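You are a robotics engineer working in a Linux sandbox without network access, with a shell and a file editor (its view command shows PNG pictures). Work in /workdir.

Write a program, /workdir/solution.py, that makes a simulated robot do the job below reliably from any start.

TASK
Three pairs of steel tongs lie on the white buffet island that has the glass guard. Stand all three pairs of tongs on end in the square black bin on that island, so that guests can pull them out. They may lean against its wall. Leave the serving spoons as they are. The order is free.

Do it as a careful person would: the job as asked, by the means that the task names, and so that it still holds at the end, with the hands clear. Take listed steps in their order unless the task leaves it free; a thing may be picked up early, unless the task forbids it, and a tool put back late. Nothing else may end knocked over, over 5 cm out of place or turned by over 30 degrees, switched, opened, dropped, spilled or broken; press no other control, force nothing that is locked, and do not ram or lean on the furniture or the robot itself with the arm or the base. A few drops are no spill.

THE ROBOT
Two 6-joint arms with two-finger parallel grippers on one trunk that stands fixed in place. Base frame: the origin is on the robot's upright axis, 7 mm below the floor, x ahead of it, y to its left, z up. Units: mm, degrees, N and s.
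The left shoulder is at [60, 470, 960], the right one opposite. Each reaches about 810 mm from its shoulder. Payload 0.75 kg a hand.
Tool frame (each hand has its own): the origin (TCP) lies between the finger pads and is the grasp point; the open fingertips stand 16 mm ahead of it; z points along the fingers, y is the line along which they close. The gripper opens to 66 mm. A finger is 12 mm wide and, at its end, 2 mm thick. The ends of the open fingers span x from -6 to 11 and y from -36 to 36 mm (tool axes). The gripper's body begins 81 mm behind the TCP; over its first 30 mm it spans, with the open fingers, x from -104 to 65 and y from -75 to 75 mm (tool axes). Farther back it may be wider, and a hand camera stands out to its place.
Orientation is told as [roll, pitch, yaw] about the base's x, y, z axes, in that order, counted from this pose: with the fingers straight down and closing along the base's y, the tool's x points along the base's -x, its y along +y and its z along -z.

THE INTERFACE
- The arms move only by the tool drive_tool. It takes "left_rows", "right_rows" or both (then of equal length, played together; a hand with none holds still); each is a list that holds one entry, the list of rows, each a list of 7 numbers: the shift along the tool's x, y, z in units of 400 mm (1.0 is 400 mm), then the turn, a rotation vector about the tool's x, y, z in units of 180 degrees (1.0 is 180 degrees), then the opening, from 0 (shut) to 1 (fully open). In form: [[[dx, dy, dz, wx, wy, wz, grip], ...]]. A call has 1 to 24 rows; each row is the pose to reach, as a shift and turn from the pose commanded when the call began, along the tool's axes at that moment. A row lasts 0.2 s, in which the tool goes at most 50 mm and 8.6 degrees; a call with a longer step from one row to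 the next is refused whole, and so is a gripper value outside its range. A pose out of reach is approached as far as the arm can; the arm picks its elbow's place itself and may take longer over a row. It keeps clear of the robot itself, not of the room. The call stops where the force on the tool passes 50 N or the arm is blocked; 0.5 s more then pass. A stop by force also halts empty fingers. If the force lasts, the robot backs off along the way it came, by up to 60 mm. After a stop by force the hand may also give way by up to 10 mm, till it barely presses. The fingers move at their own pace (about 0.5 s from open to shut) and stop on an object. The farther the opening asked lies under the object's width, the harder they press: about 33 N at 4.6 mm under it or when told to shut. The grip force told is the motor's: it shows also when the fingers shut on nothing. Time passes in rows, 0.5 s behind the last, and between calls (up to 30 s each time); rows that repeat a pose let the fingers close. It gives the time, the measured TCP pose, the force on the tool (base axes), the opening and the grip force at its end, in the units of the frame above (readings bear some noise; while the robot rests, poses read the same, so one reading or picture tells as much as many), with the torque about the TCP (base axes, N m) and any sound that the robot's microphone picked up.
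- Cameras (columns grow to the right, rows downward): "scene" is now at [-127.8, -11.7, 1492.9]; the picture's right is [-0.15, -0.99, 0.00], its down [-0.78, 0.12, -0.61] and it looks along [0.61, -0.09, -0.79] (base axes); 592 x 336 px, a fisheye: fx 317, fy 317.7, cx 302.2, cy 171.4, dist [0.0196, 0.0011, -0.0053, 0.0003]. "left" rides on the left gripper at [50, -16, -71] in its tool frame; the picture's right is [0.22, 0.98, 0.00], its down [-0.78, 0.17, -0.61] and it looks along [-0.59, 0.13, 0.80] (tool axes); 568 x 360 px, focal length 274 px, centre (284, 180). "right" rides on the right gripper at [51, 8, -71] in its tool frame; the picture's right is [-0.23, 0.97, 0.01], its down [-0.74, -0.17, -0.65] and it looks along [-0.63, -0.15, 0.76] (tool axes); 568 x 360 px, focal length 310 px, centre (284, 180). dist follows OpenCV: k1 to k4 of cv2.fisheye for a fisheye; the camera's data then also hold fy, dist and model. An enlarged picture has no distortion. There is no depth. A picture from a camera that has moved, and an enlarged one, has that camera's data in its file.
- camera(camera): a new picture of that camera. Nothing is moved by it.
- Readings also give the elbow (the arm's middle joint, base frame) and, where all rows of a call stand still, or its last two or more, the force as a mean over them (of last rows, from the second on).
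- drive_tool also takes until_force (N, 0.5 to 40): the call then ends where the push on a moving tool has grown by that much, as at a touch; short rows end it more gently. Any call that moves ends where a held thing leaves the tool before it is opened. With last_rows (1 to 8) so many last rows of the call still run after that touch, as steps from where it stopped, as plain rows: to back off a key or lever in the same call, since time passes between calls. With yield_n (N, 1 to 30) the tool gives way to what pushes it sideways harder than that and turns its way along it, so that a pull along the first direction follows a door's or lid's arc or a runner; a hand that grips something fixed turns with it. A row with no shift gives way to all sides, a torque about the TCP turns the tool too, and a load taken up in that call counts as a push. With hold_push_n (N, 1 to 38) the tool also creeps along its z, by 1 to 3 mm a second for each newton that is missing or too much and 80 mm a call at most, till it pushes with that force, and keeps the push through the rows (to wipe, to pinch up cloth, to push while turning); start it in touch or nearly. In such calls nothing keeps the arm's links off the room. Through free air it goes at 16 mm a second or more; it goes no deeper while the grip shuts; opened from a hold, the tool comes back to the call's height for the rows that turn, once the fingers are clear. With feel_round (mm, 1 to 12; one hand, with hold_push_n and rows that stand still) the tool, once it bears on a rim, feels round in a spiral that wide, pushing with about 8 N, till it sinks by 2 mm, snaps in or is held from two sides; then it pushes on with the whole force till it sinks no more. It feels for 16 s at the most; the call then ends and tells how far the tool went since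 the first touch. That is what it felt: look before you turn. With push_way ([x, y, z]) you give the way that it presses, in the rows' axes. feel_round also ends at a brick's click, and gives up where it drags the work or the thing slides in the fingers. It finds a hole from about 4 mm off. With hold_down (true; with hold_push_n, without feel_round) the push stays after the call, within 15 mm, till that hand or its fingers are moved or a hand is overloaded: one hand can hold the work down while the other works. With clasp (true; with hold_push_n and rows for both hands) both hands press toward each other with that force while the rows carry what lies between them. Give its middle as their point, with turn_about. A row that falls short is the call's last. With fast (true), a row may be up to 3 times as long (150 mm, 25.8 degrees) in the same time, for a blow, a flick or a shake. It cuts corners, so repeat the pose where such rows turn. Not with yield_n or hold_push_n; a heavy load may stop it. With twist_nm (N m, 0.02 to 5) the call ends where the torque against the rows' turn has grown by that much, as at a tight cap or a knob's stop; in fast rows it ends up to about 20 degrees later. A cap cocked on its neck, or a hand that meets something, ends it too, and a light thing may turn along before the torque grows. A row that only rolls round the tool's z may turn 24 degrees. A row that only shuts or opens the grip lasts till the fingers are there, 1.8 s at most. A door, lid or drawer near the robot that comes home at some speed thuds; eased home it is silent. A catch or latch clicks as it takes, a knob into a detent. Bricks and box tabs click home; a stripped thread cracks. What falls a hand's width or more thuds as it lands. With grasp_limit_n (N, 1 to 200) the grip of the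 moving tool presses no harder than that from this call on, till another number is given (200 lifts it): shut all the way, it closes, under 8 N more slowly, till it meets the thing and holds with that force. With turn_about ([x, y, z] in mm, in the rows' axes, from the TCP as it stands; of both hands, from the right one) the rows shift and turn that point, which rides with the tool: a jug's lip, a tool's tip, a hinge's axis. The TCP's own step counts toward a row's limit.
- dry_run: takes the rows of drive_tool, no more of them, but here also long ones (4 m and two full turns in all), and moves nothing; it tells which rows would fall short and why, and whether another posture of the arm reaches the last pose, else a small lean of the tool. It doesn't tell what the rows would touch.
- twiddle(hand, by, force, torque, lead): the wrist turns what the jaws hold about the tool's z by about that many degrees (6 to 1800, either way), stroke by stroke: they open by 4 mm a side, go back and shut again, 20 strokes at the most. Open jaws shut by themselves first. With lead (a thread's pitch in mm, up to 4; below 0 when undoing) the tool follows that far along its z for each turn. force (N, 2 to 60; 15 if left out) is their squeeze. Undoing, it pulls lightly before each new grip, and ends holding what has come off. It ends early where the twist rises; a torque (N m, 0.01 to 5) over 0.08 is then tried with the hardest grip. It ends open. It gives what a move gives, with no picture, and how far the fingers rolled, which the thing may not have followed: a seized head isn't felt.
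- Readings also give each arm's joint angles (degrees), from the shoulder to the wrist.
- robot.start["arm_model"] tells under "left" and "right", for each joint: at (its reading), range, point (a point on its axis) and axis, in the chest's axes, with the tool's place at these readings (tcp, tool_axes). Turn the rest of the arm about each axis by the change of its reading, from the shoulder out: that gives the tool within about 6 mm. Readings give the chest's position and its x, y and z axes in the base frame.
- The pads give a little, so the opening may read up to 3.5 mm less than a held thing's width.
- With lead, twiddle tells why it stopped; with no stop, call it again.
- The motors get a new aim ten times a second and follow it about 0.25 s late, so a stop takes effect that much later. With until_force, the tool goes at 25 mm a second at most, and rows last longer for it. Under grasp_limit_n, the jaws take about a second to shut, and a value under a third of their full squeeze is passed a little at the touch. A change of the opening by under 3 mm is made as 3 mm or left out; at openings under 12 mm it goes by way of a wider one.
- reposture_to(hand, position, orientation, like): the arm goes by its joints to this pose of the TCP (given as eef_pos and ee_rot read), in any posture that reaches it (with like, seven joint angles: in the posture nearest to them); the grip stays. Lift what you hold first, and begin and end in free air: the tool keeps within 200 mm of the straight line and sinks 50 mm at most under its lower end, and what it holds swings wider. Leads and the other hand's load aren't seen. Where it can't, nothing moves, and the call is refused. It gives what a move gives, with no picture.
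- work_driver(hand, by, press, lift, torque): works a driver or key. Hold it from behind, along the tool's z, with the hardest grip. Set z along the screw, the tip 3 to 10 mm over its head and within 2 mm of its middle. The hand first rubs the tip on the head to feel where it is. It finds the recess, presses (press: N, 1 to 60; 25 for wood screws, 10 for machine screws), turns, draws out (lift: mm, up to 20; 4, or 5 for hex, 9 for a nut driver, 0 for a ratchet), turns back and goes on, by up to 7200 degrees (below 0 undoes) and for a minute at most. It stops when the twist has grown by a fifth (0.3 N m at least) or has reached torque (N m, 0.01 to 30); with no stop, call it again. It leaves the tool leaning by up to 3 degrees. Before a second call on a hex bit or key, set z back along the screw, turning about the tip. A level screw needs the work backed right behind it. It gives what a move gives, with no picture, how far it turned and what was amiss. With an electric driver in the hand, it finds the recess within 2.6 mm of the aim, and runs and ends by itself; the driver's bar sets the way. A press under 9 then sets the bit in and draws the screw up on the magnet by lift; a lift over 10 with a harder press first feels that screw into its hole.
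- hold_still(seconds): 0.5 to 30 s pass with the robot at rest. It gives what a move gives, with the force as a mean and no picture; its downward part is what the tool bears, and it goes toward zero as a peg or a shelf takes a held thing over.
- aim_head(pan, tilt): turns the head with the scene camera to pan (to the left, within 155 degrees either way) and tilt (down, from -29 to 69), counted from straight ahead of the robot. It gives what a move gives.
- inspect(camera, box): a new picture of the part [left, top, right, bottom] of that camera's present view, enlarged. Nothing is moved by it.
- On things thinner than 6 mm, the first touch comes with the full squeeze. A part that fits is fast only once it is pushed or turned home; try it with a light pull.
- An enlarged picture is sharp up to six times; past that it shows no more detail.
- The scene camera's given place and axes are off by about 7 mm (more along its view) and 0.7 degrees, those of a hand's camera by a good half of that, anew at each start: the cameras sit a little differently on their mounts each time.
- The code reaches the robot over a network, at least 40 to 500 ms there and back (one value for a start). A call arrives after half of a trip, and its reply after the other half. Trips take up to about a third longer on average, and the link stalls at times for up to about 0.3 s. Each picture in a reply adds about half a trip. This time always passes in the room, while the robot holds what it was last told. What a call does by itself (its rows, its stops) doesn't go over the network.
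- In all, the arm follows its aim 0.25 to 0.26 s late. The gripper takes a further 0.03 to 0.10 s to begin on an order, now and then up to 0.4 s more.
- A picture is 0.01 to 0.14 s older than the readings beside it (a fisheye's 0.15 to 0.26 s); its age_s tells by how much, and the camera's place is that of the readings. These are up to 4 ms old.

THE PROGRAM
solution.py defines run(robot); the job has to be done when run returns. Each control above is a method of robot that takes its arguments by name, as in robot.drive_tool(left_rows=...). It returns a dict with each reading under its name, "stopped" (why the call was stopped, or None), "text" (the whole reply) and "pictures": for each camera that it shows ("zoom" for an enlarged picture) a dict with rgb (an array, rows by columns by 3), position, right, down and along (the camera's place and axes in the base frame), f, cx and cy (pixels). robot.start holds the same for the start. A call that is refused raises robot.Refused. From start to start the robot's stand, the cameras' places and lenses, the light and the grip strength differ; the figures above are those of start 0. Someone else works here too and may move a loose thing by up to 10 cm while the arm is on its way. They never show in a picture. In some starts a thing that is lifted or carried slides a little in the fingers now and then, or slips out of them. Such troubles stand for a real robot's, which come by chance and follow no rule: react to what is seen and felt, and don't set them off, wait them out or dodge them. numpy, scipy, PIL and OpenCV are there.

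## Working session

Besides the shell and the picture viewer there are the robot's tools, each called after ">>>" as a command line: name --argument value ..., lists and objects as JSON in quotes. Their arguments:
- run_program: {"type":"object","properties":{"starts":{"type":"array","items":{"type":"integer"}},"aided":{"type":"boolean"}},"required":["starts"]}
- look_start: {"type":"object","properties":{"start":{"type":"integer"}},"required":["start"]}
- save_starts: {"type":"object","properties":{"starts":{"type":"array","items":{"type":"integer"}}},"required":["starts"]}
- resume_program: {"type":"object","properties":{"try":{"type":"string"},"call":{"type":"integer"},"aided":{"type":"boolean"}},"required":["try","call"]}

Start 0 reads:
clock: 0.0
left_eef_pos: [299.9, 469.7, 1157.6]
left_ee_rot: [0.1, 0.4, 0.1]
left_ft_force: [-0.7, 0.2, -1.0]
left_wrist_torque: [-0.04, -0.06, -0.01]
left_grip_width: 65.9
left_grasp_force: 0.1
left_joint angles: [0.1, -19.3, 0.0, 91.0, -0.1, 108.8, 0.1]
left_elbow: [17.0, 470.1, 1263.0]
right_eef_pos: [283.6, -212.9, 1218.3]
right_ee_rot: [-0.5, 0.4, 0.0]
right_ft_force: [0.1, -0.6, 0.2]
right_wrist_torque: [-0.01, -0.02, 0.01]
right_grip_width: 65.9
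right_grasp_force: 0.1
right_joint angles: [49.0, 6.6, 0.0, 49.7, 0.0, 124.4, 48.9]
right_elbow: [121.1, -400.1, 1251.0]
chest position: [0.2, 0.2, 959.8]
chest axes: [[1.0, -0.0001, 0.0], [0.0001, 1.0, 0.0], [0.0, 0.0, 1.0]]
head pan, tilt: [-8.4, 52.1]
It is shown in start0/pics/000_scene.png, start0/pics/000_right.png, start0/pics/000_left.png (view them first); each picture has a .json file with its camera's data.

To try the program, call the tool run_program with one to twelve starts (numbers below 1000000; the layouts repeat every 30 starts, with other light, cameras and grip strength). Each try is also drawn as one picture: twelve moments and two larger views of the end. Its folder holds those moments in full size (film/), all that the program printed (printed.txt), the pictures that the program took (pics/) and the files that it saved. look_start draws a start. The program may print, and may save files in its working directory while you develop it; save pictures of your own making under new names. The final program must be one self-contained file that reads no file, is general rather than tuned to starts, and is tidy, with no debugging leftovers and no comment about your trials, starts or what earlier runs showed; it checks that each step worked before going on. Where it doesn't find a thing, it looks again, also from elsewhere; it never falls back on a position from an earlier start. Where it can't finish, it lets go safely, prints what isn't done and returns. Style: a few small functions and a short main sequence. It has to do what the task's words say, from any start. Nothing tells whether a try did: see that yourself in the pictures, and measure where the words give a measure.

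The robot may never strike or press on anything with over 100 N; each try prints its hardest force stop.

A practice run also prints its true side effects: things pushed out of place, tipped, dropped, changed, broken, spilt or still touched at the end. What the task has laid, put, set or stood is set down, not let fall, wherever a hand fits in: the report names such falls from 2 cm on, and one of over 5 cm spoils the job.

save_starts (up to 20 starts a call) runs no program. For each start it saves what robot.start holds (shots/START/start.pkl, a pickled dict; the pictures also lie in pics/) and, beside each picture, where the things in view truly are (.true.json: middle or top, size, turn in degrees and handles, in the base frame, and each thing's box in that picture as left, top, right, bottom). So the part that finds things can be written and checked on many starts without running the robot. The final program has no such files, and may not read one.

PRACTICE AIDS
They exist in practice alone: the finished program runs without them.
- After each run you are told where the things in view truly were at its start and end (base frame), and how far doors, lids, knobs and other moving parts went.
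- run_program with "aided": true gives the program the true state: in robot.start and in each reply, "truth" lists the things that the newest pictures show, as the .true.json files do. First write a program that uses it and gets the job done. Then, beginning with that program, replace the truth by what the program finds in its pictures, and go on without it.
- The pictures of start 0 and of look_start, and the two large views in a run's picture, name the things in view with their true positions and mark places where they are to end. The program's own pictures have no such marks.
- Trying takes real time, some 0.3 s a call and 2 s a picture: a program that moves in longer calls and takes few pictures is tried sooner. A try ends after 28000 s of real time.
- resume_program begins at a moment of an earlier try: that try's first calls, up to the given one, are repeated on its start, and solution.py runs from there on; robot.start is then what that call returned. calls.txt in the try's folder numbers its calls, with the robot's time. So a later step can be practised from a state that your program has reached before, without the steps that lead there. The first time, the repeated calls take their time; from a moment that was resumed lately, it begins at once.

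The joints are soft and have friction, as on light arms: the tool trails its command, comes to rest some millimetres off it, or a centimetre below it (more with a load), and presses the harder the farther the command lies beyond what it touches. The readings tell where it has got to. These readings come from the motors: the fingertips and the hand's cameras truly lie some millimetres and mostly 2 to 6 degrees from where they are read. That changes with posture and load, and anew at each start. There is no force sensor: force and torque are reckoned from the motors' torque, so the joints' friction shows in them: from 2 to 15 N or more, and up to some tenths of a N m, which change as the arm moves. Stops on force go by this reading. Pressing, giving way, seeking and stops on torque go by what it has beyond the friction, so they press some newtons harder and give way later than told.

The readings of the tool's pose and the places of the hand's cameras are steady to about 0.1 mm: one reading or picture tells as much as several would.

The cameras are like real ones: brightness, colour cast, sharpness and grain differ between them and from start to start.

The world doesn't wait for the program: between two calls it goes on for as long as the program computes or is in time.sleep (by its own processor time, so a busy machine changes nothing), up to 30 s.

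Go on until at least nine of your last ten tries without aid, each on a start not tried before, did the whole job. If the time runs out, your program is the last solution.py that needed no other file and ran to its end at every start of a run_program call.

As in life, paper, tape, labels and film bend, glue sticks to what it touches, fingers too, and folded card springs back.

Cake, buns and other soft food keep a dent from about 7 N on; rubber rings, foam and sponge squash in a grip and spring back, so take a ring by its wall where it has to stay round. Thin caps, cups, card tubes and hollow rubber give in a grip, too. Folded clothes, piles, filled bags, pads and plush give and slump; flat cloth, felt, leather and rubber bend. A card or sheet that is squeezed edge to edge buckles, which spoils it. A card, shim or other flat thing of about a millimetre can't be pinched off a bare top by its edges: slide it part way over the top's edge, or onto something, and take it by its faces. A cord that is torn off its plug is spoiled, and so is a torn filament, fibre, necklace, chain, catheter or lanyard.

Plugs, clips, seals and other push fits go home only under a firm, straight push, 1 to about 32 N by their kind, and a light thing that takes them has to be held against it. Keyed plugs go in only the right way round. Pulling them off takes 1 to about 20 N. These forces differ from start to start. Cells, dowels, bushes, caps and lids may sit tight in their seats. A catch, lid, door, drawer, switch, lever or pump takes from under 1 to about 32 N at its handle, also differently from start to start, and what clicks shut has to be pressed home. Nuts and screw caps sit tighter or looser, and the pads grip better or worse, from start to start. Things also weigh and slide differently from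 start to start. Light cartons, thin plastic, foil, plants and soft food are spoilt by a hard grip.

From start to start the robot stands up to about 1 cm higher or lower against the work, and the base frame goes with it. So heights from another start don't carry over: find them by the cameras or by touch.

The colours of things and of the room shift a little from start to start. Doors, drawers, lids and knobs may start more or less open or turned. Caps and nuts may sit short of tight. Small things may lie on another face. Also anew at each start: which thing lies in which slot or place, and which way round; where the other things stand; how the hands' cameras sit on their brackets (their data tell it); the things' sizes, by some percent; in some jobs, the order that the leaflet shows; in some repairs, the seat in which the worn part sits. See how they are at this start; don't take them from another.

```bash
cd /workdir && ls -laR . | head -50 && cat start0/pics/*.json; nproc; free -g; python3 -V
```

```text
.:
total 16
drwxr-xr-x  4 agent agent 4096 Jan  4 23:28 .
drwxr-xr-x 22 root  root  4096 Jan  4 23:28 ..
drwxr-xr-x  2 agent agent 4096 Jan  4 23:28 pics
drwxr-xr-x  3 agent agent 4096 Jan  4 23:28 start0

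./pics:
total 8
drwxr-xr-x 2 agent agent 4096 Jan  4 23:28 .
drwxr-xr-x 4 agent agent 4096 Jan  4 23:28 ..

./start0:
total 12
drwxr-xr-x 3 agent agent 4096 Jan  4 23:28 .
drwxr-xr-x 4 agent agent 4096 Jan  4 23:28 ..
drwxr-xr-x 2 agent agent 4096 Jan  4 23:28 pics

./start0/pics:
total 804
drwxr-xr-x 2 agent agent   4096 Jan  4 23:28 .
drwxr-xr-x 3 agent agent   4096 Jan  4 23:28 ..
-rw-r--r-- 1 agent agent    195 Jan  1  1970 000_left.json
-rw-r--r-- 1 agent agent 275820 Jan  1  1970 000_left.png
-rw-r--r-- 1 agent agent    198 Jan  1  1970 000_right.json
-rw-r--r-- 1 agent agent 269142 Jan  1  1970 000_right.png
-rw-r--r-- 1 agent agent    272 Jan  1  1970 000_scene.json
-rw-r--r-- 1 agent agent 253859 Jan  1  1970 000_scene.png
{"position": [250.6, 452.4, 1228.2], "right": [-0.2162, 0.9763, 0.0014], "down": [0.7808, 0.172, 0.6006], "along": [0.5862, 0.1309, -0.7996], "f": 274.2, "cx": 284.0, "cy": 180.0, "age_s": 0.028}{"position": [232.4, -204.1, 1288.5], "right": [0.2292, 0.9733, -0.0174], "down": [0.7434, -0.1634, 0.6486], "along": [0.6284, -0.1616, -0.761], "f": 309.8, "cx": 284.0, "cy": 180.0, "age_s": 0.033}{"position": [-127.8, -11.7, 1492.9], "right": [-0.1466, -0.9892, 0.0], "down": [-0.7806, 0.1157, -0.6142], "along": [0.6076, -0.09, -0.7892], "f": 317.0, "cx": 302.2, "cy": 171.4, "fy": 317.7, "dist": [0.0196, 0.0011, -0.0053, 0.0003], "model": "fisheye", "age_s": 0.202}2
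               total        used        free      shared  buff/cache   available
Mem:               3           0           3           0           0           3
Swap:              0           0           0
Python 3.13.15
```

View /workdir/start0/pics/000_scene.png

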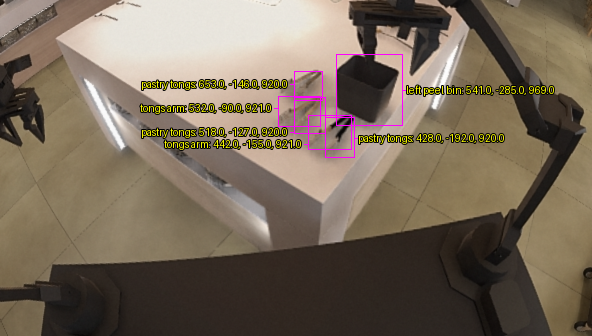

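View /workdir/start0/pics/000_right.png

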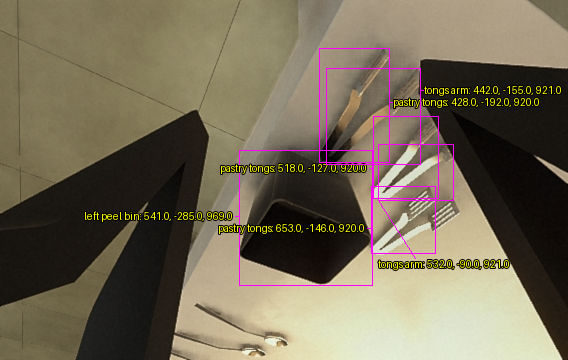

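View /workdir/start0/pics/000_left.png

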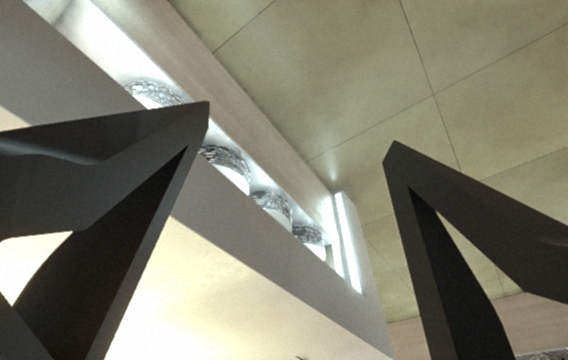

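>>> save_starts --starts '[0,1,2,3,4,5,6,7,8,9,10,11,12,13,14,15,16,17,18,19]'

```text
shots/0: start.pkl, pics/000_scene.true.json, pics/000_right.true.json, pics/000_left.true.json
shots/1: start.pkl, pics/000_scene.true.json, pics/000_right.true.json, pics/000_left.true.json
shots/2: start.pkl, pics/000_scene.true.json, pics/000_right.true.json, pics/000_left.true.json
shots/3: start.pkl, pics/000_scene.true.json, pics/000_right.true.json, pics/000_left.true.json
shots/4: start.pkl, pics/000_scene.true.json, pics/000_right.true.json, pics/000_left.true.json
shots/5: start.pkl, pics/000_scene.true.json, pics/000_right.true.json, pics/000_left.true.json
shots/6: start.pkl, pics/000_scene.true.json, pics/000_right.true.json, pics/000_left.true.json
shots/7: start.pkl, pics/000_scene.true.json, pics/000_right.true.json, pics/000_left.true.json
shots/8: start.pkl, pics/000_scene.true.json, pics/000_right.true.json, pics/000_left.true.json
shots/9: start.pkl, pics/000_scene.true.json, pics/000_right.true.json, pics/000_left.true.json
shots/10: start.pkl, pics/000_scene.true.json, pics/000_right.true.json, pics/000_left.true.json
shots/11: start.pkl, pics/000_scene.true.json, pics/000_right.true.json, pics/000_left.true.json
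shots/12: start.pkl, pics/000_scene.true.json, pics/000_right.true.json, pics/000_left.true.json
shots/13: start.pkl, pics/000_scene.true.json, pics/000_right.true.json, pics/000_left.true.json
shots/14: start.pkl, pics/000_scene.true.json, pics/000_right.true.json, pics/000_left.true.json
shots/15: start.pkl, pics/000_scene.true.json, pics/000_right.true.json, pics/000_left.true.json
shots/16: start.pkl, pics/000_scene.true.json, pics/000_right.true.json, pics/000_left.true.json
shots/17: start.pkl, pics/000_scene.true.json, pics/000_right.true.json, pics/000_left.true.json
shots/18: start.pkl, pics/000_scene.true.json, pics/000_right.true.json, pics/000_left.true.json
shots/19: start.pkl, pics/000_scene.true.json, pics/000_right.true.json, pics/000_left.true.json
```

>>> look_start --start 1

```text
clock: 0.0
left_eef_pos: [300.0, 469.8, 1157.2]
left_ee_rot: [0.1, 0.6, -0.2]
left_ft_force: [-0.1, -0.2, 0.2]
left_wrist_torque: [-0.03, -0.05, 0.01]
left_grip_width: 66.0
left_grasp_force: 0.0
left_joint angles: [0.1, -19.3, 0.0, 91.0, -0.1, 108.9, -0.2]
left_elbow: [17.0, 470.0, 1262.9]
right_eef_pos: [299.8, -470.0, 1157.5]
right_ee_rot: [0.2, 0.5, -0.2]
right_ft_force: [-0.4, 0.2, 0.7]
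right_wrist_torque: [-0.03, -0.01, 0.0]
right_grip_width: 66.0
right_grasp_force: 0.0
right_joint angles: [-0.1, -19.3, 0.0, 91.0, 0.2, 108.9, 0.1]
right_elbow: [17.1, -470.0, 1263.0]
chest position: [-0.1, 0.1, 960.0]
chest axes: [[1.0, 0.0, 0.0], [0.0, 1.0, 0.0], [0.0, 0.0, 1.0]]
head pan, tilt: [-8.0, 35.5]
pictures: runs/002_start1/pics/000_scene.png, runs/002_start1/pics/000_right.png, runs/002_start1/pics/000_left.png
```

```bash
cd /workdir && cat shots/0/pics/000_scene.true.json; echo; cat shots/0/pics/000_right.true.json; echo; python3 -c "
import pickle
d=pickle.load(open('shots/0/start.pkl','rb'))
for k,v in d.items():
    if k!='pictures': print(k,repr(v))
for k,v in d['pictures'].items(): print(k,{a:(b if a!='rgb' else b.shape) for a,b in v.items()})
"; pip list 2>/dev/null
```

```text
{"time_s": 0.0, "things": [{"name": "pastry tongs", "centre": [428.0, -192.0, 920.0], "size": [20.0, 31.0, 161.0], "yaw": 45.0, "tilt": 95, "foot_top_z": [898.0, 942.0], "box": [325, 117, 354, 157]}, {"name": "left peel bin", "centre": [541.0, -285.0, 969.0], "size": [119.0, 139.0, 124.0], "yaw": -44.0, "tilt": 0, "foot_top_z": [907.0, 1031.0], "box": [336, 54, 402, 125]}, {"name": "pastry tongs", "centre": [518.0, -127.0, 920.0], "size": [20.0, 31.0, 161.0], "yaw": 45.0, "tilt": 95, "foot_top_z": [898.0, 942.0], "box": [294, 97, 325, 133]}, {"name": "pastry tongs", "centre": [653.0, -146.0, 920.0], "size": [20.0, 31.0, 161.0], "yaw": 45.0, "tilt": 95, "foot_top_z": [898.0, 942.0], "box": [294, 71, 322, 100]}, {"name": "tongs arm", "centre": [442.0, -155.0, 921.0], "moves": "turns", "axis": [0.06, -0.06, 1.0], "pivot": [496.0, -236.0, 913.0], "now": -0.0, "shut_open": [0.0, 16.0], "box": [308, 115, 351, 149]}, {"name": "tongs arm", "centre": [532.0, -90.0, 921.0], "moves": "turns",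 "axis": [0.06, -0.06, 1.0], "pivot": [586.0, -171.0, 913.0], "now": -0.0, "shut_open": [0.0, 16.0], "box": [278, 96, 320, 126]}]}
{"time_s": 0.0, "things": [{"name": "pastry tongs", "centre": [428.0, -192.0, 920.0], "size": [20.0, 31.0, 161.0], "yaw": 45.0, "tilt": 95, "foot_top_z": [898.0, 942.0], "box": [319, 48, 389, 162]}, {"name": "left peel bin", "centre": [541.0, -285.0, 969.0], "size": [119.0, 139.0, 124.0], "yaw": -44.0, "tilt": 0, "foot_top_z": [907.0, 1031.0], "box": [239, 150, 372, 285]}, {"name": "pastry tongs", "centre": [518.0, -127.0, 920.0], "size": [20.0, 31.0, 161.0], "yaw": 45.0, "tilt": 95, "foot_top_z": [898.0, 942.0], "box": [373, 116, 438, 198]}, {"name": "pastry tongs", "centre": [653.0, -146.0, 920.0], "size": [20.0, 31.0, 161.0], "yaw": 45.0, "tilt": 95, "foot_top_z": [898.0, 942.0], "box": [371, 186, 435, 253]}, {"name": "tongs arm", "centre": [442.0, -155.0, 921.0], "moves": "turns", "axis": [0.06, -0.06, 1.0], "pivot": [496.0, -236.0, 913.0], "now": -0.0, "shut_open": [0.0, 16.0], "box": [326, 68, 420, 164]}, {"name": "tongs arm", "centre": [532.0, -90.0, 921.0], "moves": "turns", "axis": [0.06, -0.06, 1.0], "pivot": [586.0, -171.0, 913.0], "now": -0.0, "shut_open": [0.0, 16.0], "box": [378, 144, 453, 200]}]}
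stopped None
text 'clock: 0.0\nleft_eef_pos: [299.9, 469.7, 1157.6]\nleft_ee_rot: [0.1, 0.4, 0.1]\nleft_ft_force: [-0.7, 0.2, -1.0]\nleft_wrist_torque: [-0.04, -0.06, -0.01]\nleft_grip_width: 65.9\nleft_grasp_force: 0.1\nleft_joint angles: [0.1, -19.3, 0.0, 91.0, -0.1, 108.8, 0.1]\nleft_elbow: [17.0, 470.1, 1263.0]\nright_eef_pos: [283.6, -212.9, 1218.3]\nright_ee_rot: [-0.5, 0.4, 0.0]\nright_ft_force: [0.1, -0.6, 0.2]\nright_wrist_torque: [-0.01, -0.02, 0.01]\nright_grip_width: 65.9\nright_grasp_force: 0.1\nright_joint angles: [49.0, 6.6, 0.0, 49.7, 0.0, 124.4, 48.9]\nright_elbow: [121.1, -400.1, 1251.0]\nchest position: [0.2, 0.2, 959.8]\nchest axes: [[1.0, -0.0001, 0.0], [0.0001, 1.0, 0.0], [0.0, 0.0, 1.0]]\nhead pan, tilt: [-8.4, 52.1]'
clock 0.0
left_eef_pos [299.9, 469.7, 1157.6]
left_ee_rot [0.1, 0.4, 0.1]
left_ft_force [-0.7, 0.2, -1.0]
left_wrist_torque [-0.04, -0.06, -0.01]
left_grip_width 65.9
left_grasp_force 0.1
left_joint angles [0.1, -19.3, 0.0, 91.0, -0.1, 108.8, 0.1]
left_elbow [17.0, 470.1, 1263.0]
right_eef_pos [283.6, -212.9, 1218.3]
right_ee_rot [-0.5, 0.4, 0.0]
right_ft_force [0.1, -0.6, 0.2]
right_wrist_torque [-0.01, -0.02, 0.01]
right_grip_width 65.9
right_grasp_force 0.1
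right_joint angles [49.0, 6.6, 0.0, 49.7, 0.0, 124.4, 48.9]
right_elbow [121.1, -400.1, 1251.0]
chest position [0.2, 0.2, 959.8]
chest axes [[1.0, -0.0001, 0.0], [0.0001, 1.0, 0.0], [0.0, 0.0, 1.0]]
head pan, tilt [-8.4, 52.1]
arm_model {'left': {'at': [0.13, -19.34, 0.0, 90.96, -0.14, 108.84, 0.12], 'range': [[-175.0, 175.0], [-104.0, 70.0], [0.0, 0.0], [2.0, 178.0], [-175.0, 175.0], [-105.0, 126.0], [-175.0, 175.0]], 'point': [[60.0, 470.0, -48.1], [60.0, 470.0, 0.0], [60.0, 470.0, 0.0], [16.8, 470.1, 302.8], [206.6, 469.7, 365.9], [301.5, 469.5, 397.4], [300.7, 469.7, 292.7]], 'axis': [[0.0, 0.0, -1.0], [0.0022, 1.0, 0.0], [0.0, 0.0, 0.0], [0.0022, 1.0, 0.0], [-0.9489, 0.0021, -0.3154], [0.0015, 1.0, 0.0022], [0.0079, -0.0023, 1.0]], 'slides': [False, False, False, False, False, False, False], 'tcp': [300.0, 469.9, 197.7], 'tool_axes': [[-1.0, -0.0014, 0.0071], [-0.0014, 1.0, 0.0023], [-0.0071, 0.0023, -1.0]]}, 'right': {'at': [49.01, 6.55, 0.0, 49.68, 0.0, 124.39, 48.92], 'range': [[-175.0, 175.0], [-104.0, 70.0], [0.0, 0.0], [2.0, 178.0], [-175.0, 175.0], [-105.0, 126.0], [-175.0, 175.0]], 'point': [[60.0, -470.0, -48.0], [60.0, -470.0, 0.0], [60.0, -470.0, 0.0], [121.3, -399.5, 291.2], [230.3, -274.0, 402.4], [284.9, -211.3, 458.0], [284.1, -212.1, 353.3]], 'axis': [[0.0, 0.0, 1.0], [-0.7548, 0.656, 0.0], [0.0, 0.0, 0.0], [-0.7548, 0.656, 0.0], [0.5453, 0.6274, 0.5559], [-0.7548, 0.656, 0.0], [-0.007, -0.0082, -0.9999]], 'slides': [False, False, False, False, False, False, False], 'tcp': [283.5, -212.9, 258.3], 'tool_axes': [[-1.0, -0.0006, 0.0062], [-0.0007, 1.0, -0.0082], [-0.0062, -0.0082, -0.9999]]}}
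scene {'position': array([-127.8,  -11.7, 1492.9]), 'right': array([-0.1466, -0.9892,  0.    ]), 'down': array([-0.7806,  0.1157, -0.6142]), 'along': array([ 0.6076, -0.09  , -0.7892]), 'f': 317.0, 'cx': 302.2, 'cy': 171.4, 'fy': 317.7, 'dist': array([ 0.0196,  0.0011, -0.0053,  0.0003]), 'model': 'fisheye', 'age_s': 0.202, 'rgb': (336, 592, 3)}
right {'position': array([ 232.4, -204.1, 1288.5]), 'right': array([ 0.2292,  0.9733, -0.0174]), 'down': array([ 0.7434, -0.1634,  0.6486]), 'along': array([ 0.6284, -0.1616, -0.761 ]), 'f': 309.8, 'cx': 284.0, 'cy': 180.0, 'age_s': 0.033, 'rgb': (360, 568, 3)}
left {'position': array([ 250.6,  452.4, 1228.2]), 'right': array([-0.2162,  0.9763,  0.0014]), 'down': array([0.7808, 0.172 , 0.6006]), 'along': array([ 0.5862,  0.1309, -0.7996]), 'f': 274.2, 'cx': 284.0, 'cy': 180.0, 'age_s': 0.028, 'rgb': (360, 568, 3)}
```

View /workdir/runs/002_start1/pics/000_scene.png

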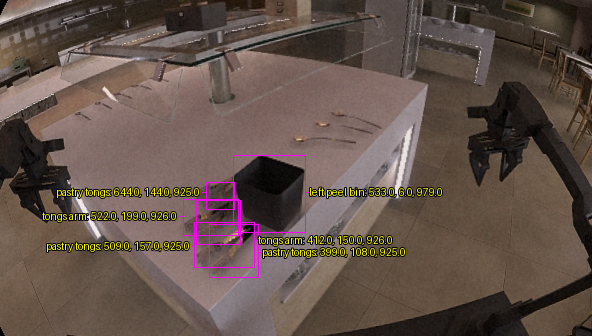

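>>> save_starts --starts '[20,21,22,23,24,25,26,27,28,29]'

```text
shots/20: start.pkl, pics/000_scene.true.json, pics/000_right.true.json, pics/000_left.true.json
shots/21: start.pkl, pics/000_scene.true.json, pics/000_right.true.json, pics/000_left.true.json
shots/22: start.pkl, pics/000_scene.true.json, pics/000_right.true.json, pics/000_left.true.json
shots/23: start.pkl, pics/000_scene.true.json, pics/000_right.true.json, pics/000_left.true.json
shots/24: start.pkl, pics/000_scene.true.json, pics/000_right.true.json, pics/000_left.true.json
shots/25: start.pkl, pics/000_scene.true.json, pics/000_right.true.json, pics/000_left.true.json
shots/26: start.pkl, pics/000_scene.true.json, pics/000_right.true.json, pics/000_left.true.json
shots/27: start.pkl, pics/000_scene.true.json, pics/000_right.true.json, pics/000_left.true.json
shots/28: start.pkl, pics/000_scene.true.json, pics/000_right.true.json, pics/000_left.true.json
shots/29: start.pkl, pics/000_scene.true.json, pics/000_right.true.json, pics/000_left.true.json
```

```bash
cd /workdir && python3 -c "
import json,pickle,numpy as np
from PIL import Image
for s in range(30):
    d=pickle.load(open(f'shots/{s}/start.pkl','rb'))
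    print('==',s,d['head pan, tilt'],d['left_eef_pos'],d['right_eef_pos'])
    t=json.load(open(f'shots/{s}/pics/000_scene.true.json'))
    for o in t['things']:
        print('   ',{k:v for k,v in o.items() if k not in('box','moves','shut_open')})
for k in range(3):
    im=Image.new('RGB',(592*3,336*4))
    for i in range(10):
        im.paste(Image.open(f'shots/{k*10+i}/pics/000_scene.png'),((i%3)*592,(i//3)*336))
    im.save(f'pics/sheet{k}.png')
" | sed "s/'//g; s/\.0//g" | cut -c1-150; python3 -c "import cv2,scipy,numpy;print(cv2.__version__,scipy.__version__,numpy.__version__)"; python3 -c "import torch"; python3 -c "import mujoco"; python3 -c "import matplotlib"; which gcc
```

```text
== 0 [-8.4, 52.1] [299.9, 469.7, 1157.6] [283.6, -212.9, 1218.3]
    {name: pastry tongs, centre: [428, -192, 920], size: [20, 31, 161], yaw: 45, tilt: 95, foot_top_z: [898, 942]}
    {name: left peel bin, centre: [541, -285, 969], size: [119, 139, 124], yaw: -44, tilt: 0, foot_top_z: [907, 1031]}
    {name: pastry tongs, centre: [518, -127, 920], size: [20, 31, 161], yaw: 45, tilt: 95, foot_top_z: [898, 942]}
    {name: pastry tongs, centre: [653, -146, 920], size: [20, 31, 161], yaw: 45, tilt: 95, foot_top_z: [898, 942]}
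    {name: tongs arm, centre: [442, -155, 921], axis: [06, -06, 1], pivot: [496, -236, 913], now: -0}
    {name: tongs arm, centre: [532, -90, 921], axis: [06, -06, 1], pivot: [586, -171, 913], now: -0}
== 1 [-8, 35.5] [300, 469.8, 1157.2] [299.8, -470, 1157.5]
    {name: pastry tongs, centre: [399, 108, 925], size: [22, 34, 180], yaw: 48, tilt: 95, foot_top_z: [900, 949]}
    {name: left peel bin, centre: [533, 6, 979], size: [134, 155, 139], yaw: -38, tilt: 0, foot_top_z: [910, 1049]}
    {name: pastry tongs, centre: [509, 157, 925], size: [22, 34, 180], yaw: 48, tilt: 95, foot_top_z: [900, 949]}
    {name: pastry tongs, centre: [644, 144, 925], size: [22, 34, 180], yaw: 48, tilt: 95, foot_top_z: [900, 949]}
    {name: tongs arm, centre: [412, 150, 926], axis: [06, -05, 1], pivot: [478, 62, 917], now: -0}
    {name: tongs arm, centre: [522, 199, 926], axis: [06, -05, 1], pivot: [588, 111, 917], now: -0}
== 2 [5.6, 39.7] [295.7, 196, 1201.6] [300, -470.3, 1157.7]
    {name: pastry tongs, centre: [392, 117, 903], size: [20, 31, 161], yaw: 38, tilt: 95, foot_top_z: [882, 925]}
    {name: left peel bin, centre: [489, 12, 952], size: [120, 139, 124], yaw: -55, tilt: 0, foot_top_z: [890, 1015]}
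    {name: pastry tongs, centre: [491, 171, 903], size: [20, 31, 161], yaw: 38, tilt: 95, foot_top_z: [882, 925]}
    {name: pastry tongs, centre: [621, 135, 903], size: [20, 31, 161], yaw: 38, tilt: 95, foot_top_z: [882, 925]}
    {name: tongs arm, centre: [411, 152, 905], axis: [05, -06, 1], pivot: [455, 65, 897], now: -0}
    {name: tongs arm, centre: [509, 206, 905], axis: [05, -06, 1], pivot: [553, 118, 897], now: -0}
== 3 [-11.2, 40.7] [299.9, 470.4, 1156.9] [300.1, -470.3, 1158.1]
    {name: pastry tongs, centre: [425, 83, 914], size: [22, 35, 181], yaw: 42, tilt: 95, foot_top_z: [889, 938]}
    {name: left peel bin, centre: [544, -32, 969], size: [135, 157, 140], yaw: -49, tilt: 0, foot_top_z: [899, 1039]}
    {name: pastry tongs, centre: [540, 119, 914], size: [22, 35, 181], yaw: 41, tilt: 95, foot_top_z: [889, 938]}
    {name: pastry tongs, centre: [673, 91, 914], size: [22, 35, 181], yaw: 41, tilt: 95, foot_top_z: [889, 938]}
    {name: tongs arm, centre: [443, 123, 915], axis: [05, -06, 1], pivot: [499, 27, 906], now: -0}
== 4 [10.8, 37.4] [300.3, 469.5, 1157.7] [300.3, -470, 1158.2]
    {name: pastry tongs, centre: [409, 149, 922], size: [20, 32, 167], yaw: 49, tilt: 95, foot_top_z: [900, 945]}
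    {name: left peel bin, centre: [524, 42, 973], size: [124, 144, 129], yaw: -47, tilt: 0, foot_top_z: [908, 1038]}
    {name: pastry tongs, centre: [495, 203, 922], size: [20, 32, 167], yaw: 49, tilt: 95, foot_top_z: [900, 945]}
    {name: pastry tongs, centre: [631, 192, 922], size: [20, 32, 167], yaw: 49, tilt: 95, foot_top_z: [900, 945]}
    {name: tongs arm, centre: [421, 188, 924], axis: [06, -05, 1], pivot: [483, 107, 915], now: -0}
    {name: tongs arm, centre: [508, 243, 924], axis: [06, -05, 1], pivot: [569, 161, 915], now: -0}
== 5 [4.7, 44.6] [293.5, 199, 1213.3] [300.1, -470, 1157.4]
    {name: pastry tongs, centre: [436, 86, 909], size: [21, 32, 170], yaw: 38, tilt: 95, foot_top_z: [886, 932]}
    {name: left peel bin, centre: [532, -30, 961], size: [127, 147, 132], yaw: -52, tilt: 0, foot_top_z: [895, 1026]}
    {name: pastry tongs, centre: [544, 126, 909], size: [21, 32, 170], yaw: 38, tilt: 95, foot_top_z: [886, 932]}
    {name: pastry tongs, centre: [675, 88, 909], size: [21, 32, 170], yaw: 38, tilt: 95, foot_top_z: [886, 932]}
    {name: tongs arm, centre: [455, 122, 910], axis: [05, -06, 1], pivot: [501, 29, 902], now: -0}
    {name: tongs arm, centre: [564, 163, 910], axis: [05, -06, 1], pivot: [610, 70, 902], now: -0}
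== 6 [12, 34.3] [300.1, 469.5, 1157.9] [300.2, -470.3, 1157.3]
    {name: pastry tongs, centre: [436, 33, 916], size: [19, 30, 159], yaw: 47, tilt: 95, foot_top_z: [894, 937]}
    {name: left peel bin, centre: [543, -67, 964], size: [118, 137, 123], yaw: -41, tilt: 0, foot_top_z: [903, 1026]}
    {name: pastry tongs, centre: [517, 95, 916], size: [19, 30, 159], yaw: 47, tilt: 95, foot_top_z: [894, 937]}
    {name: pastry tongs, centre: [652, 78, 916], size: [19, 30, 159], yaw: 47, tilt: 95, foot_top_z: [894, 937]}
== 7 [-26.6, 30.4] [300.3, 470.8, 1157.3] [272.6, -318.3, 1227.6]
    {name: pastry tongs, centre: [432, -210, 919], size: [21, 33, 174], yaw: 2, tilt: 95, foot_top_z: [896, 943]}
    {name: left peel bin, centre: [426, -371, 972], size: [129, 150, 134], yaw: -92, tilt: 0, foot_top_z: [905, 1039]}
    {name: pastry tongs, centre: [519, -250, 919], size: [21, 33, 174], yaw: 2, tilt: 95, foot_top_z: [896, 943]}
    {name: pastry tongs, centre: [604, -356, 919], size: [21, 33, 174], yaw: 2, tilt: 95, foot_top_z: [896, 943]}
    {name: tongs arm, centre: [470, -191, 921], axis: [0, -08, 1], pivot: [453, -296, 912], now: -0}
    {name: tongs arm, centre: [557, -231, 921], axis: [0, -08, 1], pivot: [540, -335, 912], now: -0}
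== 8 [1.4, 36.9] [299, 191.2, 1204] [300.3, -470.4, 1158]
    {name: pastry tongs, centre: [442, 77, 907], size: [19, 30, 160], yaw: 45, tilt: 95, foot_top_z: [885, 929]}
    {name: left peel bin, centre: [549, -13, 956], size: [119, 138, 124], yaw: -31, tilt: 0, foot_top_z: [894, 1017]}
    {name: pastry tongs, centre: [525, 137, 907], size: [19, 30, 160], yaw: 45, tilt: 95, foot_top_z: [885, 929]}
    {name: pastry tongs, centre: [658, 118, 907], size: [19, 30, 160], yaw: 45, tilt: 95, foot_top_z: [885, 929]}
    {name: tongs arm, centre: [456, 114, 908], axis: [06, -06, 1], pivot: [510, 33, 900], now: -0}
    {name: tongs arm, centre: [538, 174, 908], axis: [06, -06, 1], pivot: [593, 93, 900], now: -0}
== 9 [23.8, 29.6] [257.1, 135.5, 1201.2] [299.9, -470.4, 1157.7]
    {name: pastry tongs, centre: [425, 48, 907], size: [19, 30, 155], yaw: 39, tilt: 95, foot_top_z: [886, 928]}
    {name: left peel bin, centre: [517, -60, 954], size: [116, 134, 120], yaw: -61, tilt: 0, foot_top_z: [894, 1014]}
    {name: pastry tongs, centre: [514, 98, 907], size: [19, 30, 155], yaw: 39, tilt: 95, foot_top_z: [886, 928]}
    {name: pastry tongs, centre: [645, 63, 907], size: [19, 30, 155], yaw: 39, tilt: 95, foot_top_z: [886, 928]}
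    {name: tongs arm, centre: [442, 82, 908], axis: [05, -06, 1], pivot: [486, -2, 900], now: -0}
    {name: tongs arm, centre: [531, 132, 908], axis: [05, -06, 1], pivot: [575, 48, 900], now: -0}
== 10 [16.4, 43.4] [300, 470.7, 1157.8] [300.2, -470.3, 1157.7]
    {name: pastry tongs, centre: [422, 22, 909], size: [22, 34, 180], yaw: 46, tilt: 95, foot_top_z: [885, 934]}
    {name: left peel bin, centre: [556, -88, 964], size: [134, 155, 139], yaw: -41, tilt: 0, foot_top_z: [895, 1034]}
    {name: pastry tongs, centre: [534, 66, 909], size: [22, 34, 180], yaw: 46, tilt: 95, foot_top_z: [885, 934]}
    {name: pastry tongs, centre: [669, 48, 909], size: [22, 34, 180], yaw: 46, tilt: 95, foot_top_z: [885, 934]}
== 11 [8.5, 53.1] [288.4, 208, 1215.2] [300.3, -470.8, 1157.7]
    {name: pastry tongs, centre: [431, 150, 913], size: [20, 32, 166], yaw: 42, tilt: 95, foot_top_z: [890, 935]}
    {name: left peel bin, centre: [532, 36, 964], size: [124, 144, 129], yaw: -35, tilt: 0, foot_top_z: [899, 1028]}
    {name: pastry tongs, centre: [520, 190, 913], size: [20, 32, 166], yaw: 42, tilt: 95, foot_top_z: [890, 935]}
    {name: pastry tongs, centre: [654, 164, 913], size: [20, 32, 166], yaw: 42, tilt: 95, foot_top_z: [890, 935]}
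    {name: tongs arm, centre: [447, 187, 914], axis: [05, -06, 1], pivot: [499, 100, 906], now: -0}
    {name: tongs arm, centre: [536, 227, 914], axis: [05, -06, 1], pivot: [588, 140, 906], now: -0}
== 12 [-28.4, 60.3] [299.9, 469.6, 1157.7] [300.1, -470.5, 1157.9]
    {name: pastry tongs, centre: [433, 55, 918], size: [21, 33, 175], yaw: 44, tilt: 95, foot_top_z: [894, 942]}
    {name: left peel bin, centre: [540, -67, 971], size: [130, 151, 135], yaw: -45, tilt: 0, foot_top_z: [904, 1039]}
    {name: pastry tongs, centre: [523, 82, 918], size: [21, 33, 175], yaw: 44, tilt: 95, foot_top_z: [894, 942]}
    {name: pastry tongs, centre: [658, 60, 918], size: [21, 33, 175], yaw: 44, tilt: 95, foot_top_z: [894, 942]}
== 13 [-14, 31.5] [300.2, 470.2, 1157.4] [288.7, -206.5, 1211.1]
    {name: pastry tongs, centre: [486, -47, 906], size: [21, 33, 171], yaw: 5, tilt: 95, foot_top_z: [883, 929]}
    {name: left peel bin, centre: [506, -200, 958], size: [127, 147, 132], yaw: -81, tilt: 0, foot_top_z: [892, 1024]}
    {name: pastry tongs, centre: [599, -72, 906], size: [21, 33, 171], yaw: 5, tilt: 95, foot_top_z: [883, 929]}
    {name: pastry tongs, centre: [690, -175, 906], size: [21, 33, 171], yaw: 5, tilt: 95, foot_top_z: [883, 929]}
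    {name: tongs arm, centre: [523, -27, 907], axis: [01, -08, 1], pivot: [510, -130, 899], now: -0}
== 14 [-35, 61.8] [300.3, 469.5, 1157.8] [269.2, -397, 1223.2]
    {name: pastry tongs, centre: [411, -202, 916], size: [21, 33, 173], yaw: 8, tilt: 95, foot_top_z: [892, 939]}
    {name: left peel bin, centre: [445, -355, 968], size: [128, 149, 134], yaw: -92, tilt: 0, foot_top_z: [901, 1035]}
    {name: pastry tongs, centre: [521, -224, 916], size: [21, 33, 173], yaw: 9, tilt: 95, foot_top_z: [892, 939]}
    {name: pastry tongs, centre: [616, -323, 916], size: [21, 33, 173], yaw: 8, tilt: 95, foot_top_z: [892, 939]}
    {name: tongs arm, centre: [447, -179, 917], axis: [01, -08, 1], pivot: [441, -284, 909], now: -0}
== 15 [18.9, 34.7] [281.3, 216.7, 1204.3] [300.4, -470.8, 1158.1]
    {name: pastry tongs, centre: [398, 103, 906], size: [20, 31, 161], yaw: 44, tilt: 95, foot_top_z: [884, 928]}
    {name: left peel bin, centre: [501, 9, 955], size: [120, 139, 125], yaw: -43, tilt: 0, foot_top_z: [893, 1017]}
    {name: pastry tongs, centre: [490, 165, 906], size: [20, 31, 161], yaw: 44, tilt: 95, foot_top_z: [884, 928]}
    {name: pastry tongs, centre: [625, 143, 906], size: [20, 31, 161], yaw: 44, tilt: 95, foot_top_z: [884, 928]}
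    {name: tongs arm, centre: [413, 139, 907], axis: [06, -06, 1], pivot: [466, 56, 899], now: -0}
    {name: tongs arm, centre: [506, 202, 907], axis: [06, -06, 1], pivot: [558, 119, 899], now: -0}
== 16 [36.3, 54.5] [301, 290.9, 1205.2] [300.1, -470.4, 1157.7]
    {name: pastry tongs, centre: [406, 163, 906], size: [20, 31, 162], yaw: 48, tilt: 95, foot_top_z: [884, 928]}
    {name: left peel bin, centre: [512, 56, 955], size: [121, 140, 126], yaw: -45, tilt: 0, foot_top_z: [892, 1018]}
    {name: pastry tongs, centre: [490, 212, 906], size: [20, 31, 162], yaw: 48, tilt: 95, foot_top_z: [884, 928]}
    {name: pastry tongs, centre: [626, 199, 906], size: [20, 31, 162], yaw: 48, tilt: 95, foot_top_z: [884, 928]}
    {name: tongs arm, centre: [419, 201, 907], axis: [06, -05, 1], pivot: [477, 121, 899], now: -0}
    {name: tongs arm, centre: [503, 250, 907], axis: [06, -05, 1], pivot: [561, 170, 899], now: -0}
== 17 [-9.9, 35.3] [300.1, 469.8, 1157.9] [299.9, -470.9, 1157.5]
    {name: pastry tongs, centre: [435, 29, 921], size: [21, 32, 168], yaw: 39, tilt: 95, foot_top_z: [898, 944]}
    {name: left peel bin, centre: [519, -93, 972], size: [125, 145, 130], yaw: -49, tilt: 0, foot_top_z: [907, 1037]}
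    {name: pastry tongs, centre: [520, 62, 921], size: [21, 32, 168], yaw: 41, tilt: 95, foot_top_z: [898, 944]}
    {name: pastry tongs, centre: [658, 36, 921], size: [21, 32, 168], yaw: 39, tilt: 95, foot_top_z: [898, 944]}
== 18 [-15.2, 40.2] [289.2, 205.9, 1218.4] [300.3, -469.9, 1158]
    {name: pastry tongs, centre: [430, 124, 920], size: [20, 31, 161], yaw: 45, tilt: 95, foot_top_z: [899, 942]}
    {name: left peel bin, centre: [542, 22, 969], size: [119, 139, 124], yaw: -45, tilt: 0, foot_top_z: [907, 1031]}
    {name: pastry tongs, centre: [522, 187, 920], size: [20, 31, 161], yaw: 45, tilt: 95, foot_top_z: [899, 942]}
    {name: pastry tongs, centre: [656, 165, 920], size: [20, 31, 161], yaw: 45, tilt: 95, foot_top_z: [899, 942]}
    {name: tongs arm, centre: [444, 160, 922], axis: [06, -06, 1], pivot: [498, 78, 914], now: -0}
    {name: tongs arm, centre: [536, 224, 922], axis: [06, -06, 1], pivot: [590, 142, 914], now: -0}
== 19 [4.1, 59.4] [285, 211.3, 1216] [300.4, -470.3, 1157.5]
    {name: pastry tongs, centre: [429, 138, 911], size: [21, 32, 170], yaw: 48, tilt: 95, foot_top_z: [888, 934]}
    {name: left peel bin, centre: [552, 34, 963], size: [127, 147, 132], yaw: -40, tilt: 0, foot_top_z: [897, 1029]}
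    {name: pastry tongs, centre: [528, 196, 911], size: [21, 32, 170], yaw: 48, tilt: 95, foot_top_z: [888, 934]}
    {name: pastry tongs, centre: [663, 182, 911], size: [21, 32, 170], yaw: 48, tilt: 95, foot_top_z: [888, 934]}
    {name: tongs arm, centre: [442, 178, 912], axis: [06, -05, 1], pivot: [503, 94, 904], now: -0}
    {name: tongs arm, centre: [541, 235, 912], axis: [06, -05, 1], pivot: [602, 152, 904], now: -0}
== 20 [-9.9, 25.3] [284.5, 212, 1221.2] [300.1, -469.9, 1157.5]
    {name: pastry tongs, centre: [401, 128, 923], size: [20, 31, 161], yaw: 50, tilt: 95, foot_top_z: [901, 945]}
    {name: left peel bin, centre: [509, 46, 972], size: [120, 139, 125], yaw: -40, tilt: 0, foot_top_z: [909, 1034]}
    {name: pastry tongs, centre: [487, 199, 923], size: [20, 31, 161], yaw: 50, tilt: 95, foot_top_z: [901, 945]}
    {name: pastry tongs, centre: [623, 190, 923], size: [20, 31, 161], yaw: 50, tilt: 95, foot_top_z: [901, 945]}
    {name: tongs arm, centre: [412, 166, 924], axis: [06, -05, 1], pivot: [473, 89, 916], now: -0}
    {name: tongs arm, centre: [498, 237, 924], axis: [06, -05, 1], pivot: [559, 160, 916], now: -0}
== 21 [-20.2, 29.9] [268.7, 230.7, 1211.4] [300.2, -469.5, 1157.2]
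    {name: pastry tongs, centre: [419, 115, 916], size: [19, 30, 155], yaw: 52, tilt: 95, foot_top_z: [895, 937]}
    {name: left peel bin, centre: [529, 26, 964], size: [115, 134, 120], yaw: -33, tilt: 0, foot_top_z: [904, 1024]}
    {name: pastry tongs, centre: [494, 182, 916], size: [19, 30, 155], yaw: 52, tilt: 95, foot_top_z: [895, 937]}
    {name: pastry tongs, centre: [630, 177, 916], size: [19, 30, 155], yaw: 52, tilt: 95, foot_top_z: [895, 937]}
    {name: tongs arm, centre: [429, 151, 918], axis: [06, -05, 1], pivot: [489, 79, 910], now: -0}
    {name: tongs arm, centre: [504, 219, 918], axis: [06, -05, 1], pivot: [565, 147, 910], now: -0}
== 22 [-12.2, 26.6] [299.9, 470, 1157.7] [300.3, -469.7, 1157.6]
    {name: pastry tongs, centre: [426, 81, 917], size: [19, 30, 159], yaw: 38, tilt: 95, foot_top_z: [896, 939]}
    {name: left peel bin, centre: [518, -23, 966], size: [118, 137, 123], yaw: -50, tilt: 0, foot_top_z: [904, 1027]}
    {name: pastry tongs, centre: [516, 130, 917], size: [19, 30, 159], yaw: 38, tilt: 95, foot_top_z: [896, 939]}
    {name: pastry tongs, centre: [646, 94, 917], size: [19, 30, 159], yaw: 39, tilt: 95, foot_top_z: [896, 939]}
== 23 [-2.2, 49.6] [300.2, 470.4, 1156.9] [300.3, -469.5, 1158.4]
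    {name: pastry tongs, centre: [419, 27, 912], size: [20, 31, 162], yaw: 40, tilt: 95, foot_top_z: [890, 934]}
    {name: left peel bin, centre: [523, -78, 961], size: [120, 140, 125], yaw: -59, tilt: 0, foot_top_z: [898, 1024]}
    {name: pastry tongs, centre: [517, 82, 912], size: [20, 31, 162], yaw: 39, tilt: 95, foot_top_z: [890, 934]}
    {name: pastry tongs, centre: [648, 48, 912], size: [20, 31, 162], yaw: 39, tilt: 95, foot_top_z: [890, 934]}
== 24 [-21.2, 36.1] [289.4, 204.8, 1213.8] [300.2, -469.9, 1157.7]
    {name: pastry tongs, centre: [449, 85, 918], size: [19, 30, 157], yaw: 43, tilt: 95, foot_top_z: [897, 939]}
    {name: left peel bin, centre: [548, -17, 966], size: [117, 135, 121], yaw: -60, tilt: 0, foot_top_z: [905, 1027]}
    {name: pastry tongs, centre: [535, 141, 918], size: [19, 30, 157], yaw: 42, tilt: 95, foot_top_z: [897, 939]}
    {name: pastry tongs, centre: [669, 115, 918], size: [19, 30, 157], yaw: 42, tilt: 95, foot_top_z: [897, 939]}
    {name: tongs arm, centre: [464, 120, 919], axis: [05, -06, 1], pivot: [513, 38, 912], now: -0}
    {name: tongs arm, centre: [551, 176, 919], axis: [05, -06, 1], pivot: [599, 94, 912], now: -0}
== 25 [-7.3, 45.2] [292.2, 201.2, 1216.5] [300.5, -469.5, 1157.7]
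    {name: pastry tongs, centre: [405, 123, 919], size: [20, 31, 160], yaw: 50, tilt: 95, foot_top_z: [897, 941]}
    {name: left peel bin, centre: [529, 38, 968], size: [119, 138, 124], yaw: -45, tilt: 0, foot_top_z: [906, 1030]}
    {name: pastry tongs, centre: [491, 195, 919], size: [20, 31, 160], yaw: 50, tilt: 95, foot_top_z: [897, 941]}
    {name: pastry tongs, centre: [627, 185, 919], size: [20, 31, 160], yaw: 50, tilt: 95, foot_top_z: [897, 941]}
    {name: tongs arm, centre: [416, 161, 920], axis: [06, -05, 1], pivot: [477, 84, 912], now: -0}
    {name: tongs arm, centre: [502, 233, 920], axis: [06, -05, 1], pivot: [563, 156, 912], now: -0}
== 26 [12.6, 24.2] [266.5, 234.5, 1228.8] [300.4, -469.6, 1157.2]
    {name: pastry tongs, centre: [408, 118, 923], size: [21, 32, 170], yaw: 50, tilt: 95, foot_top_z: [900, 946]}
    {name: left peel bin, centre: [529, 29, 975], size: [127, 147, 132], yaw: -33, tilt: 0, foot_top_z: [909, 1041]}
    {name: pastry tongs, centre: [503, 182, 923], size: [21, 32, 170], yaw: 50, tilt: 95, foot_top_z: [900, 946]}
    {name: pastry tongs, centre: [639, 176, 923], size: [21, 32, 170], yaw: 50, tilt: 95, foot_top_z: [900, 946]}
    {name: tongs arm, centre: [419, 158, 925], axis: [06, -05, 1], pivot: [484, 77, 916], now: -0}
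    {name: tongs arm, centre: [515, 222, 925], axis: [06, -05, 1], pivot: [580, 141, 916], now: -0}
== 27 [24.5, 47.3] [288.7, 205.9, 1214.6] [300.1, -469.8, 1157.5]
    {name: pastry tongs, centre: [426, 83, 917], size: [20, 31, 160], yaw: 38, tilt: 95, foot_top_z: [895, 938]}
    {name: left peel bin, centre: [519, -24, 966], size: [119, 138, 124], yaw: -52, tilt: 0, foot_top_z: [904, 1028]}
    {name: pastry tongs, centre: [525, 135, 917], size: [20, 31, 160], yaw: 38, tilt: 95, foot_top_z: [895, 938]}
    {name: pastry tongs, centre: [656, 98, 917], size: [20, 31, 160], yaw: 38, tilt: 95, foot_top_z: [895, 938]}
    {name: tongs arm, centre: [445, 117, 918], axis: [05, -06, 1], pivot: [488, 30, 910], now: -0}
    {name: tongs arm, centre: [544, 169, 918], axis: [05, -06, 1], pivot: [587, 82, 910], now: -0}
== 28 [-24.1, 47.9] [299.8, 469.9, 1157.2] [300.2, -469.7, 1157.9]
    {name: pastry tongs, centre: [449, 36, 913], size: [19, 30, 159], yaw: 40, tilt: 95, foot_top_z: [892, 935]}
    {name: left peel bin, centre: [537, -70, 962], size: [118, 137, 123], yaw: -52, tilt: 0, foot_top_z: [900, 1023]}
    {name: pastry tongs, centre: [537, 88, 913], size: [19, 30, 159], yaw: 40, tilt: 95, foot_top_z: [892, 935]}
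    {name: pastry tongs, centre: [669, 55, 913], size: [19, 30, 159], yaw: 39, tilt: 95, foot_top_z: [892, 935]}
== 29 [13.1, 26.8] [299.9, 470.4, 1157.6] [300.1, -469.7, 1157.5]
    {name: pastry tongs, centre: [439, 120, 906], size: [20, 32, 167], yaw: 43, tilt: 95, foot_top_z: [883, 929]}
    {name: left peel bin, centre: [542, 2, 957], size: [124, 144, 129], yaw: -46, tilt: 0, foot_top_z: [892, 1022]}
    {name: pastry tongs, centre: [526, 161, 906], size: [20, 32, 167], yaw: 43, tilt: 95, foot_top_z: [883, 929]}
    {name: pastry tongs, centre: [661, 137, 906], size: [20, 32, 167], yaw: 43, tilt: 95, foot_top_z: [883, 929]}
    {name: tongs arm, centre: [455, 158, 907], axis: [05, -06, 1], pivot: [508, 71, 899], now: -0}
    {name: tongs arm, centre: [543, 199, 907], axis: [05, -06, 1], pivot: [595, 112, 899], now: -0}
4.12.0 1.16.1 2.3.5Traceback (most recent call last):
  File "<string>", line 1, in <module>
    import torch
ModuleNotFoundError: No module named 'torch'
Traceback (most recent call last):
  File "<string>", line 1, in <module>
    import matplotlib
ModuleNotFoundError: No module named 'matplotlib'
which: no gcc in (/usr/local/sbin:/usr/local/bin:/usr/sbin:/usr/bin:/sbin:/bin)
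```

```bash
cd /workdir && python3 -c "import mujoco; print(mujoco.__version__)"; python3 -c "
import importlib.metadata as m
print(sorted((d.metadata['Name'],d.version) for d in m.distributions()))"
```

```text
3.10.0
[('PyOpenGL', '3.1.10'), ('absl-py', '2.2.2'), ('etils', '1.12.0'), ('fsspec', '2024.12.0'), ('glfw', '2.10.0'), ('importlib_resources', '6.4.4'), ('mujoco', '3.10.0'), ('numpy', '2.3.5'), ('opencv-python-headless', '4.12.0.88'), ('pillow', '12.3.0'), ('scipy', '1.16.1'), ('typing_extensions', '4.15.0'), ('zipp', '3.21.0')]
```

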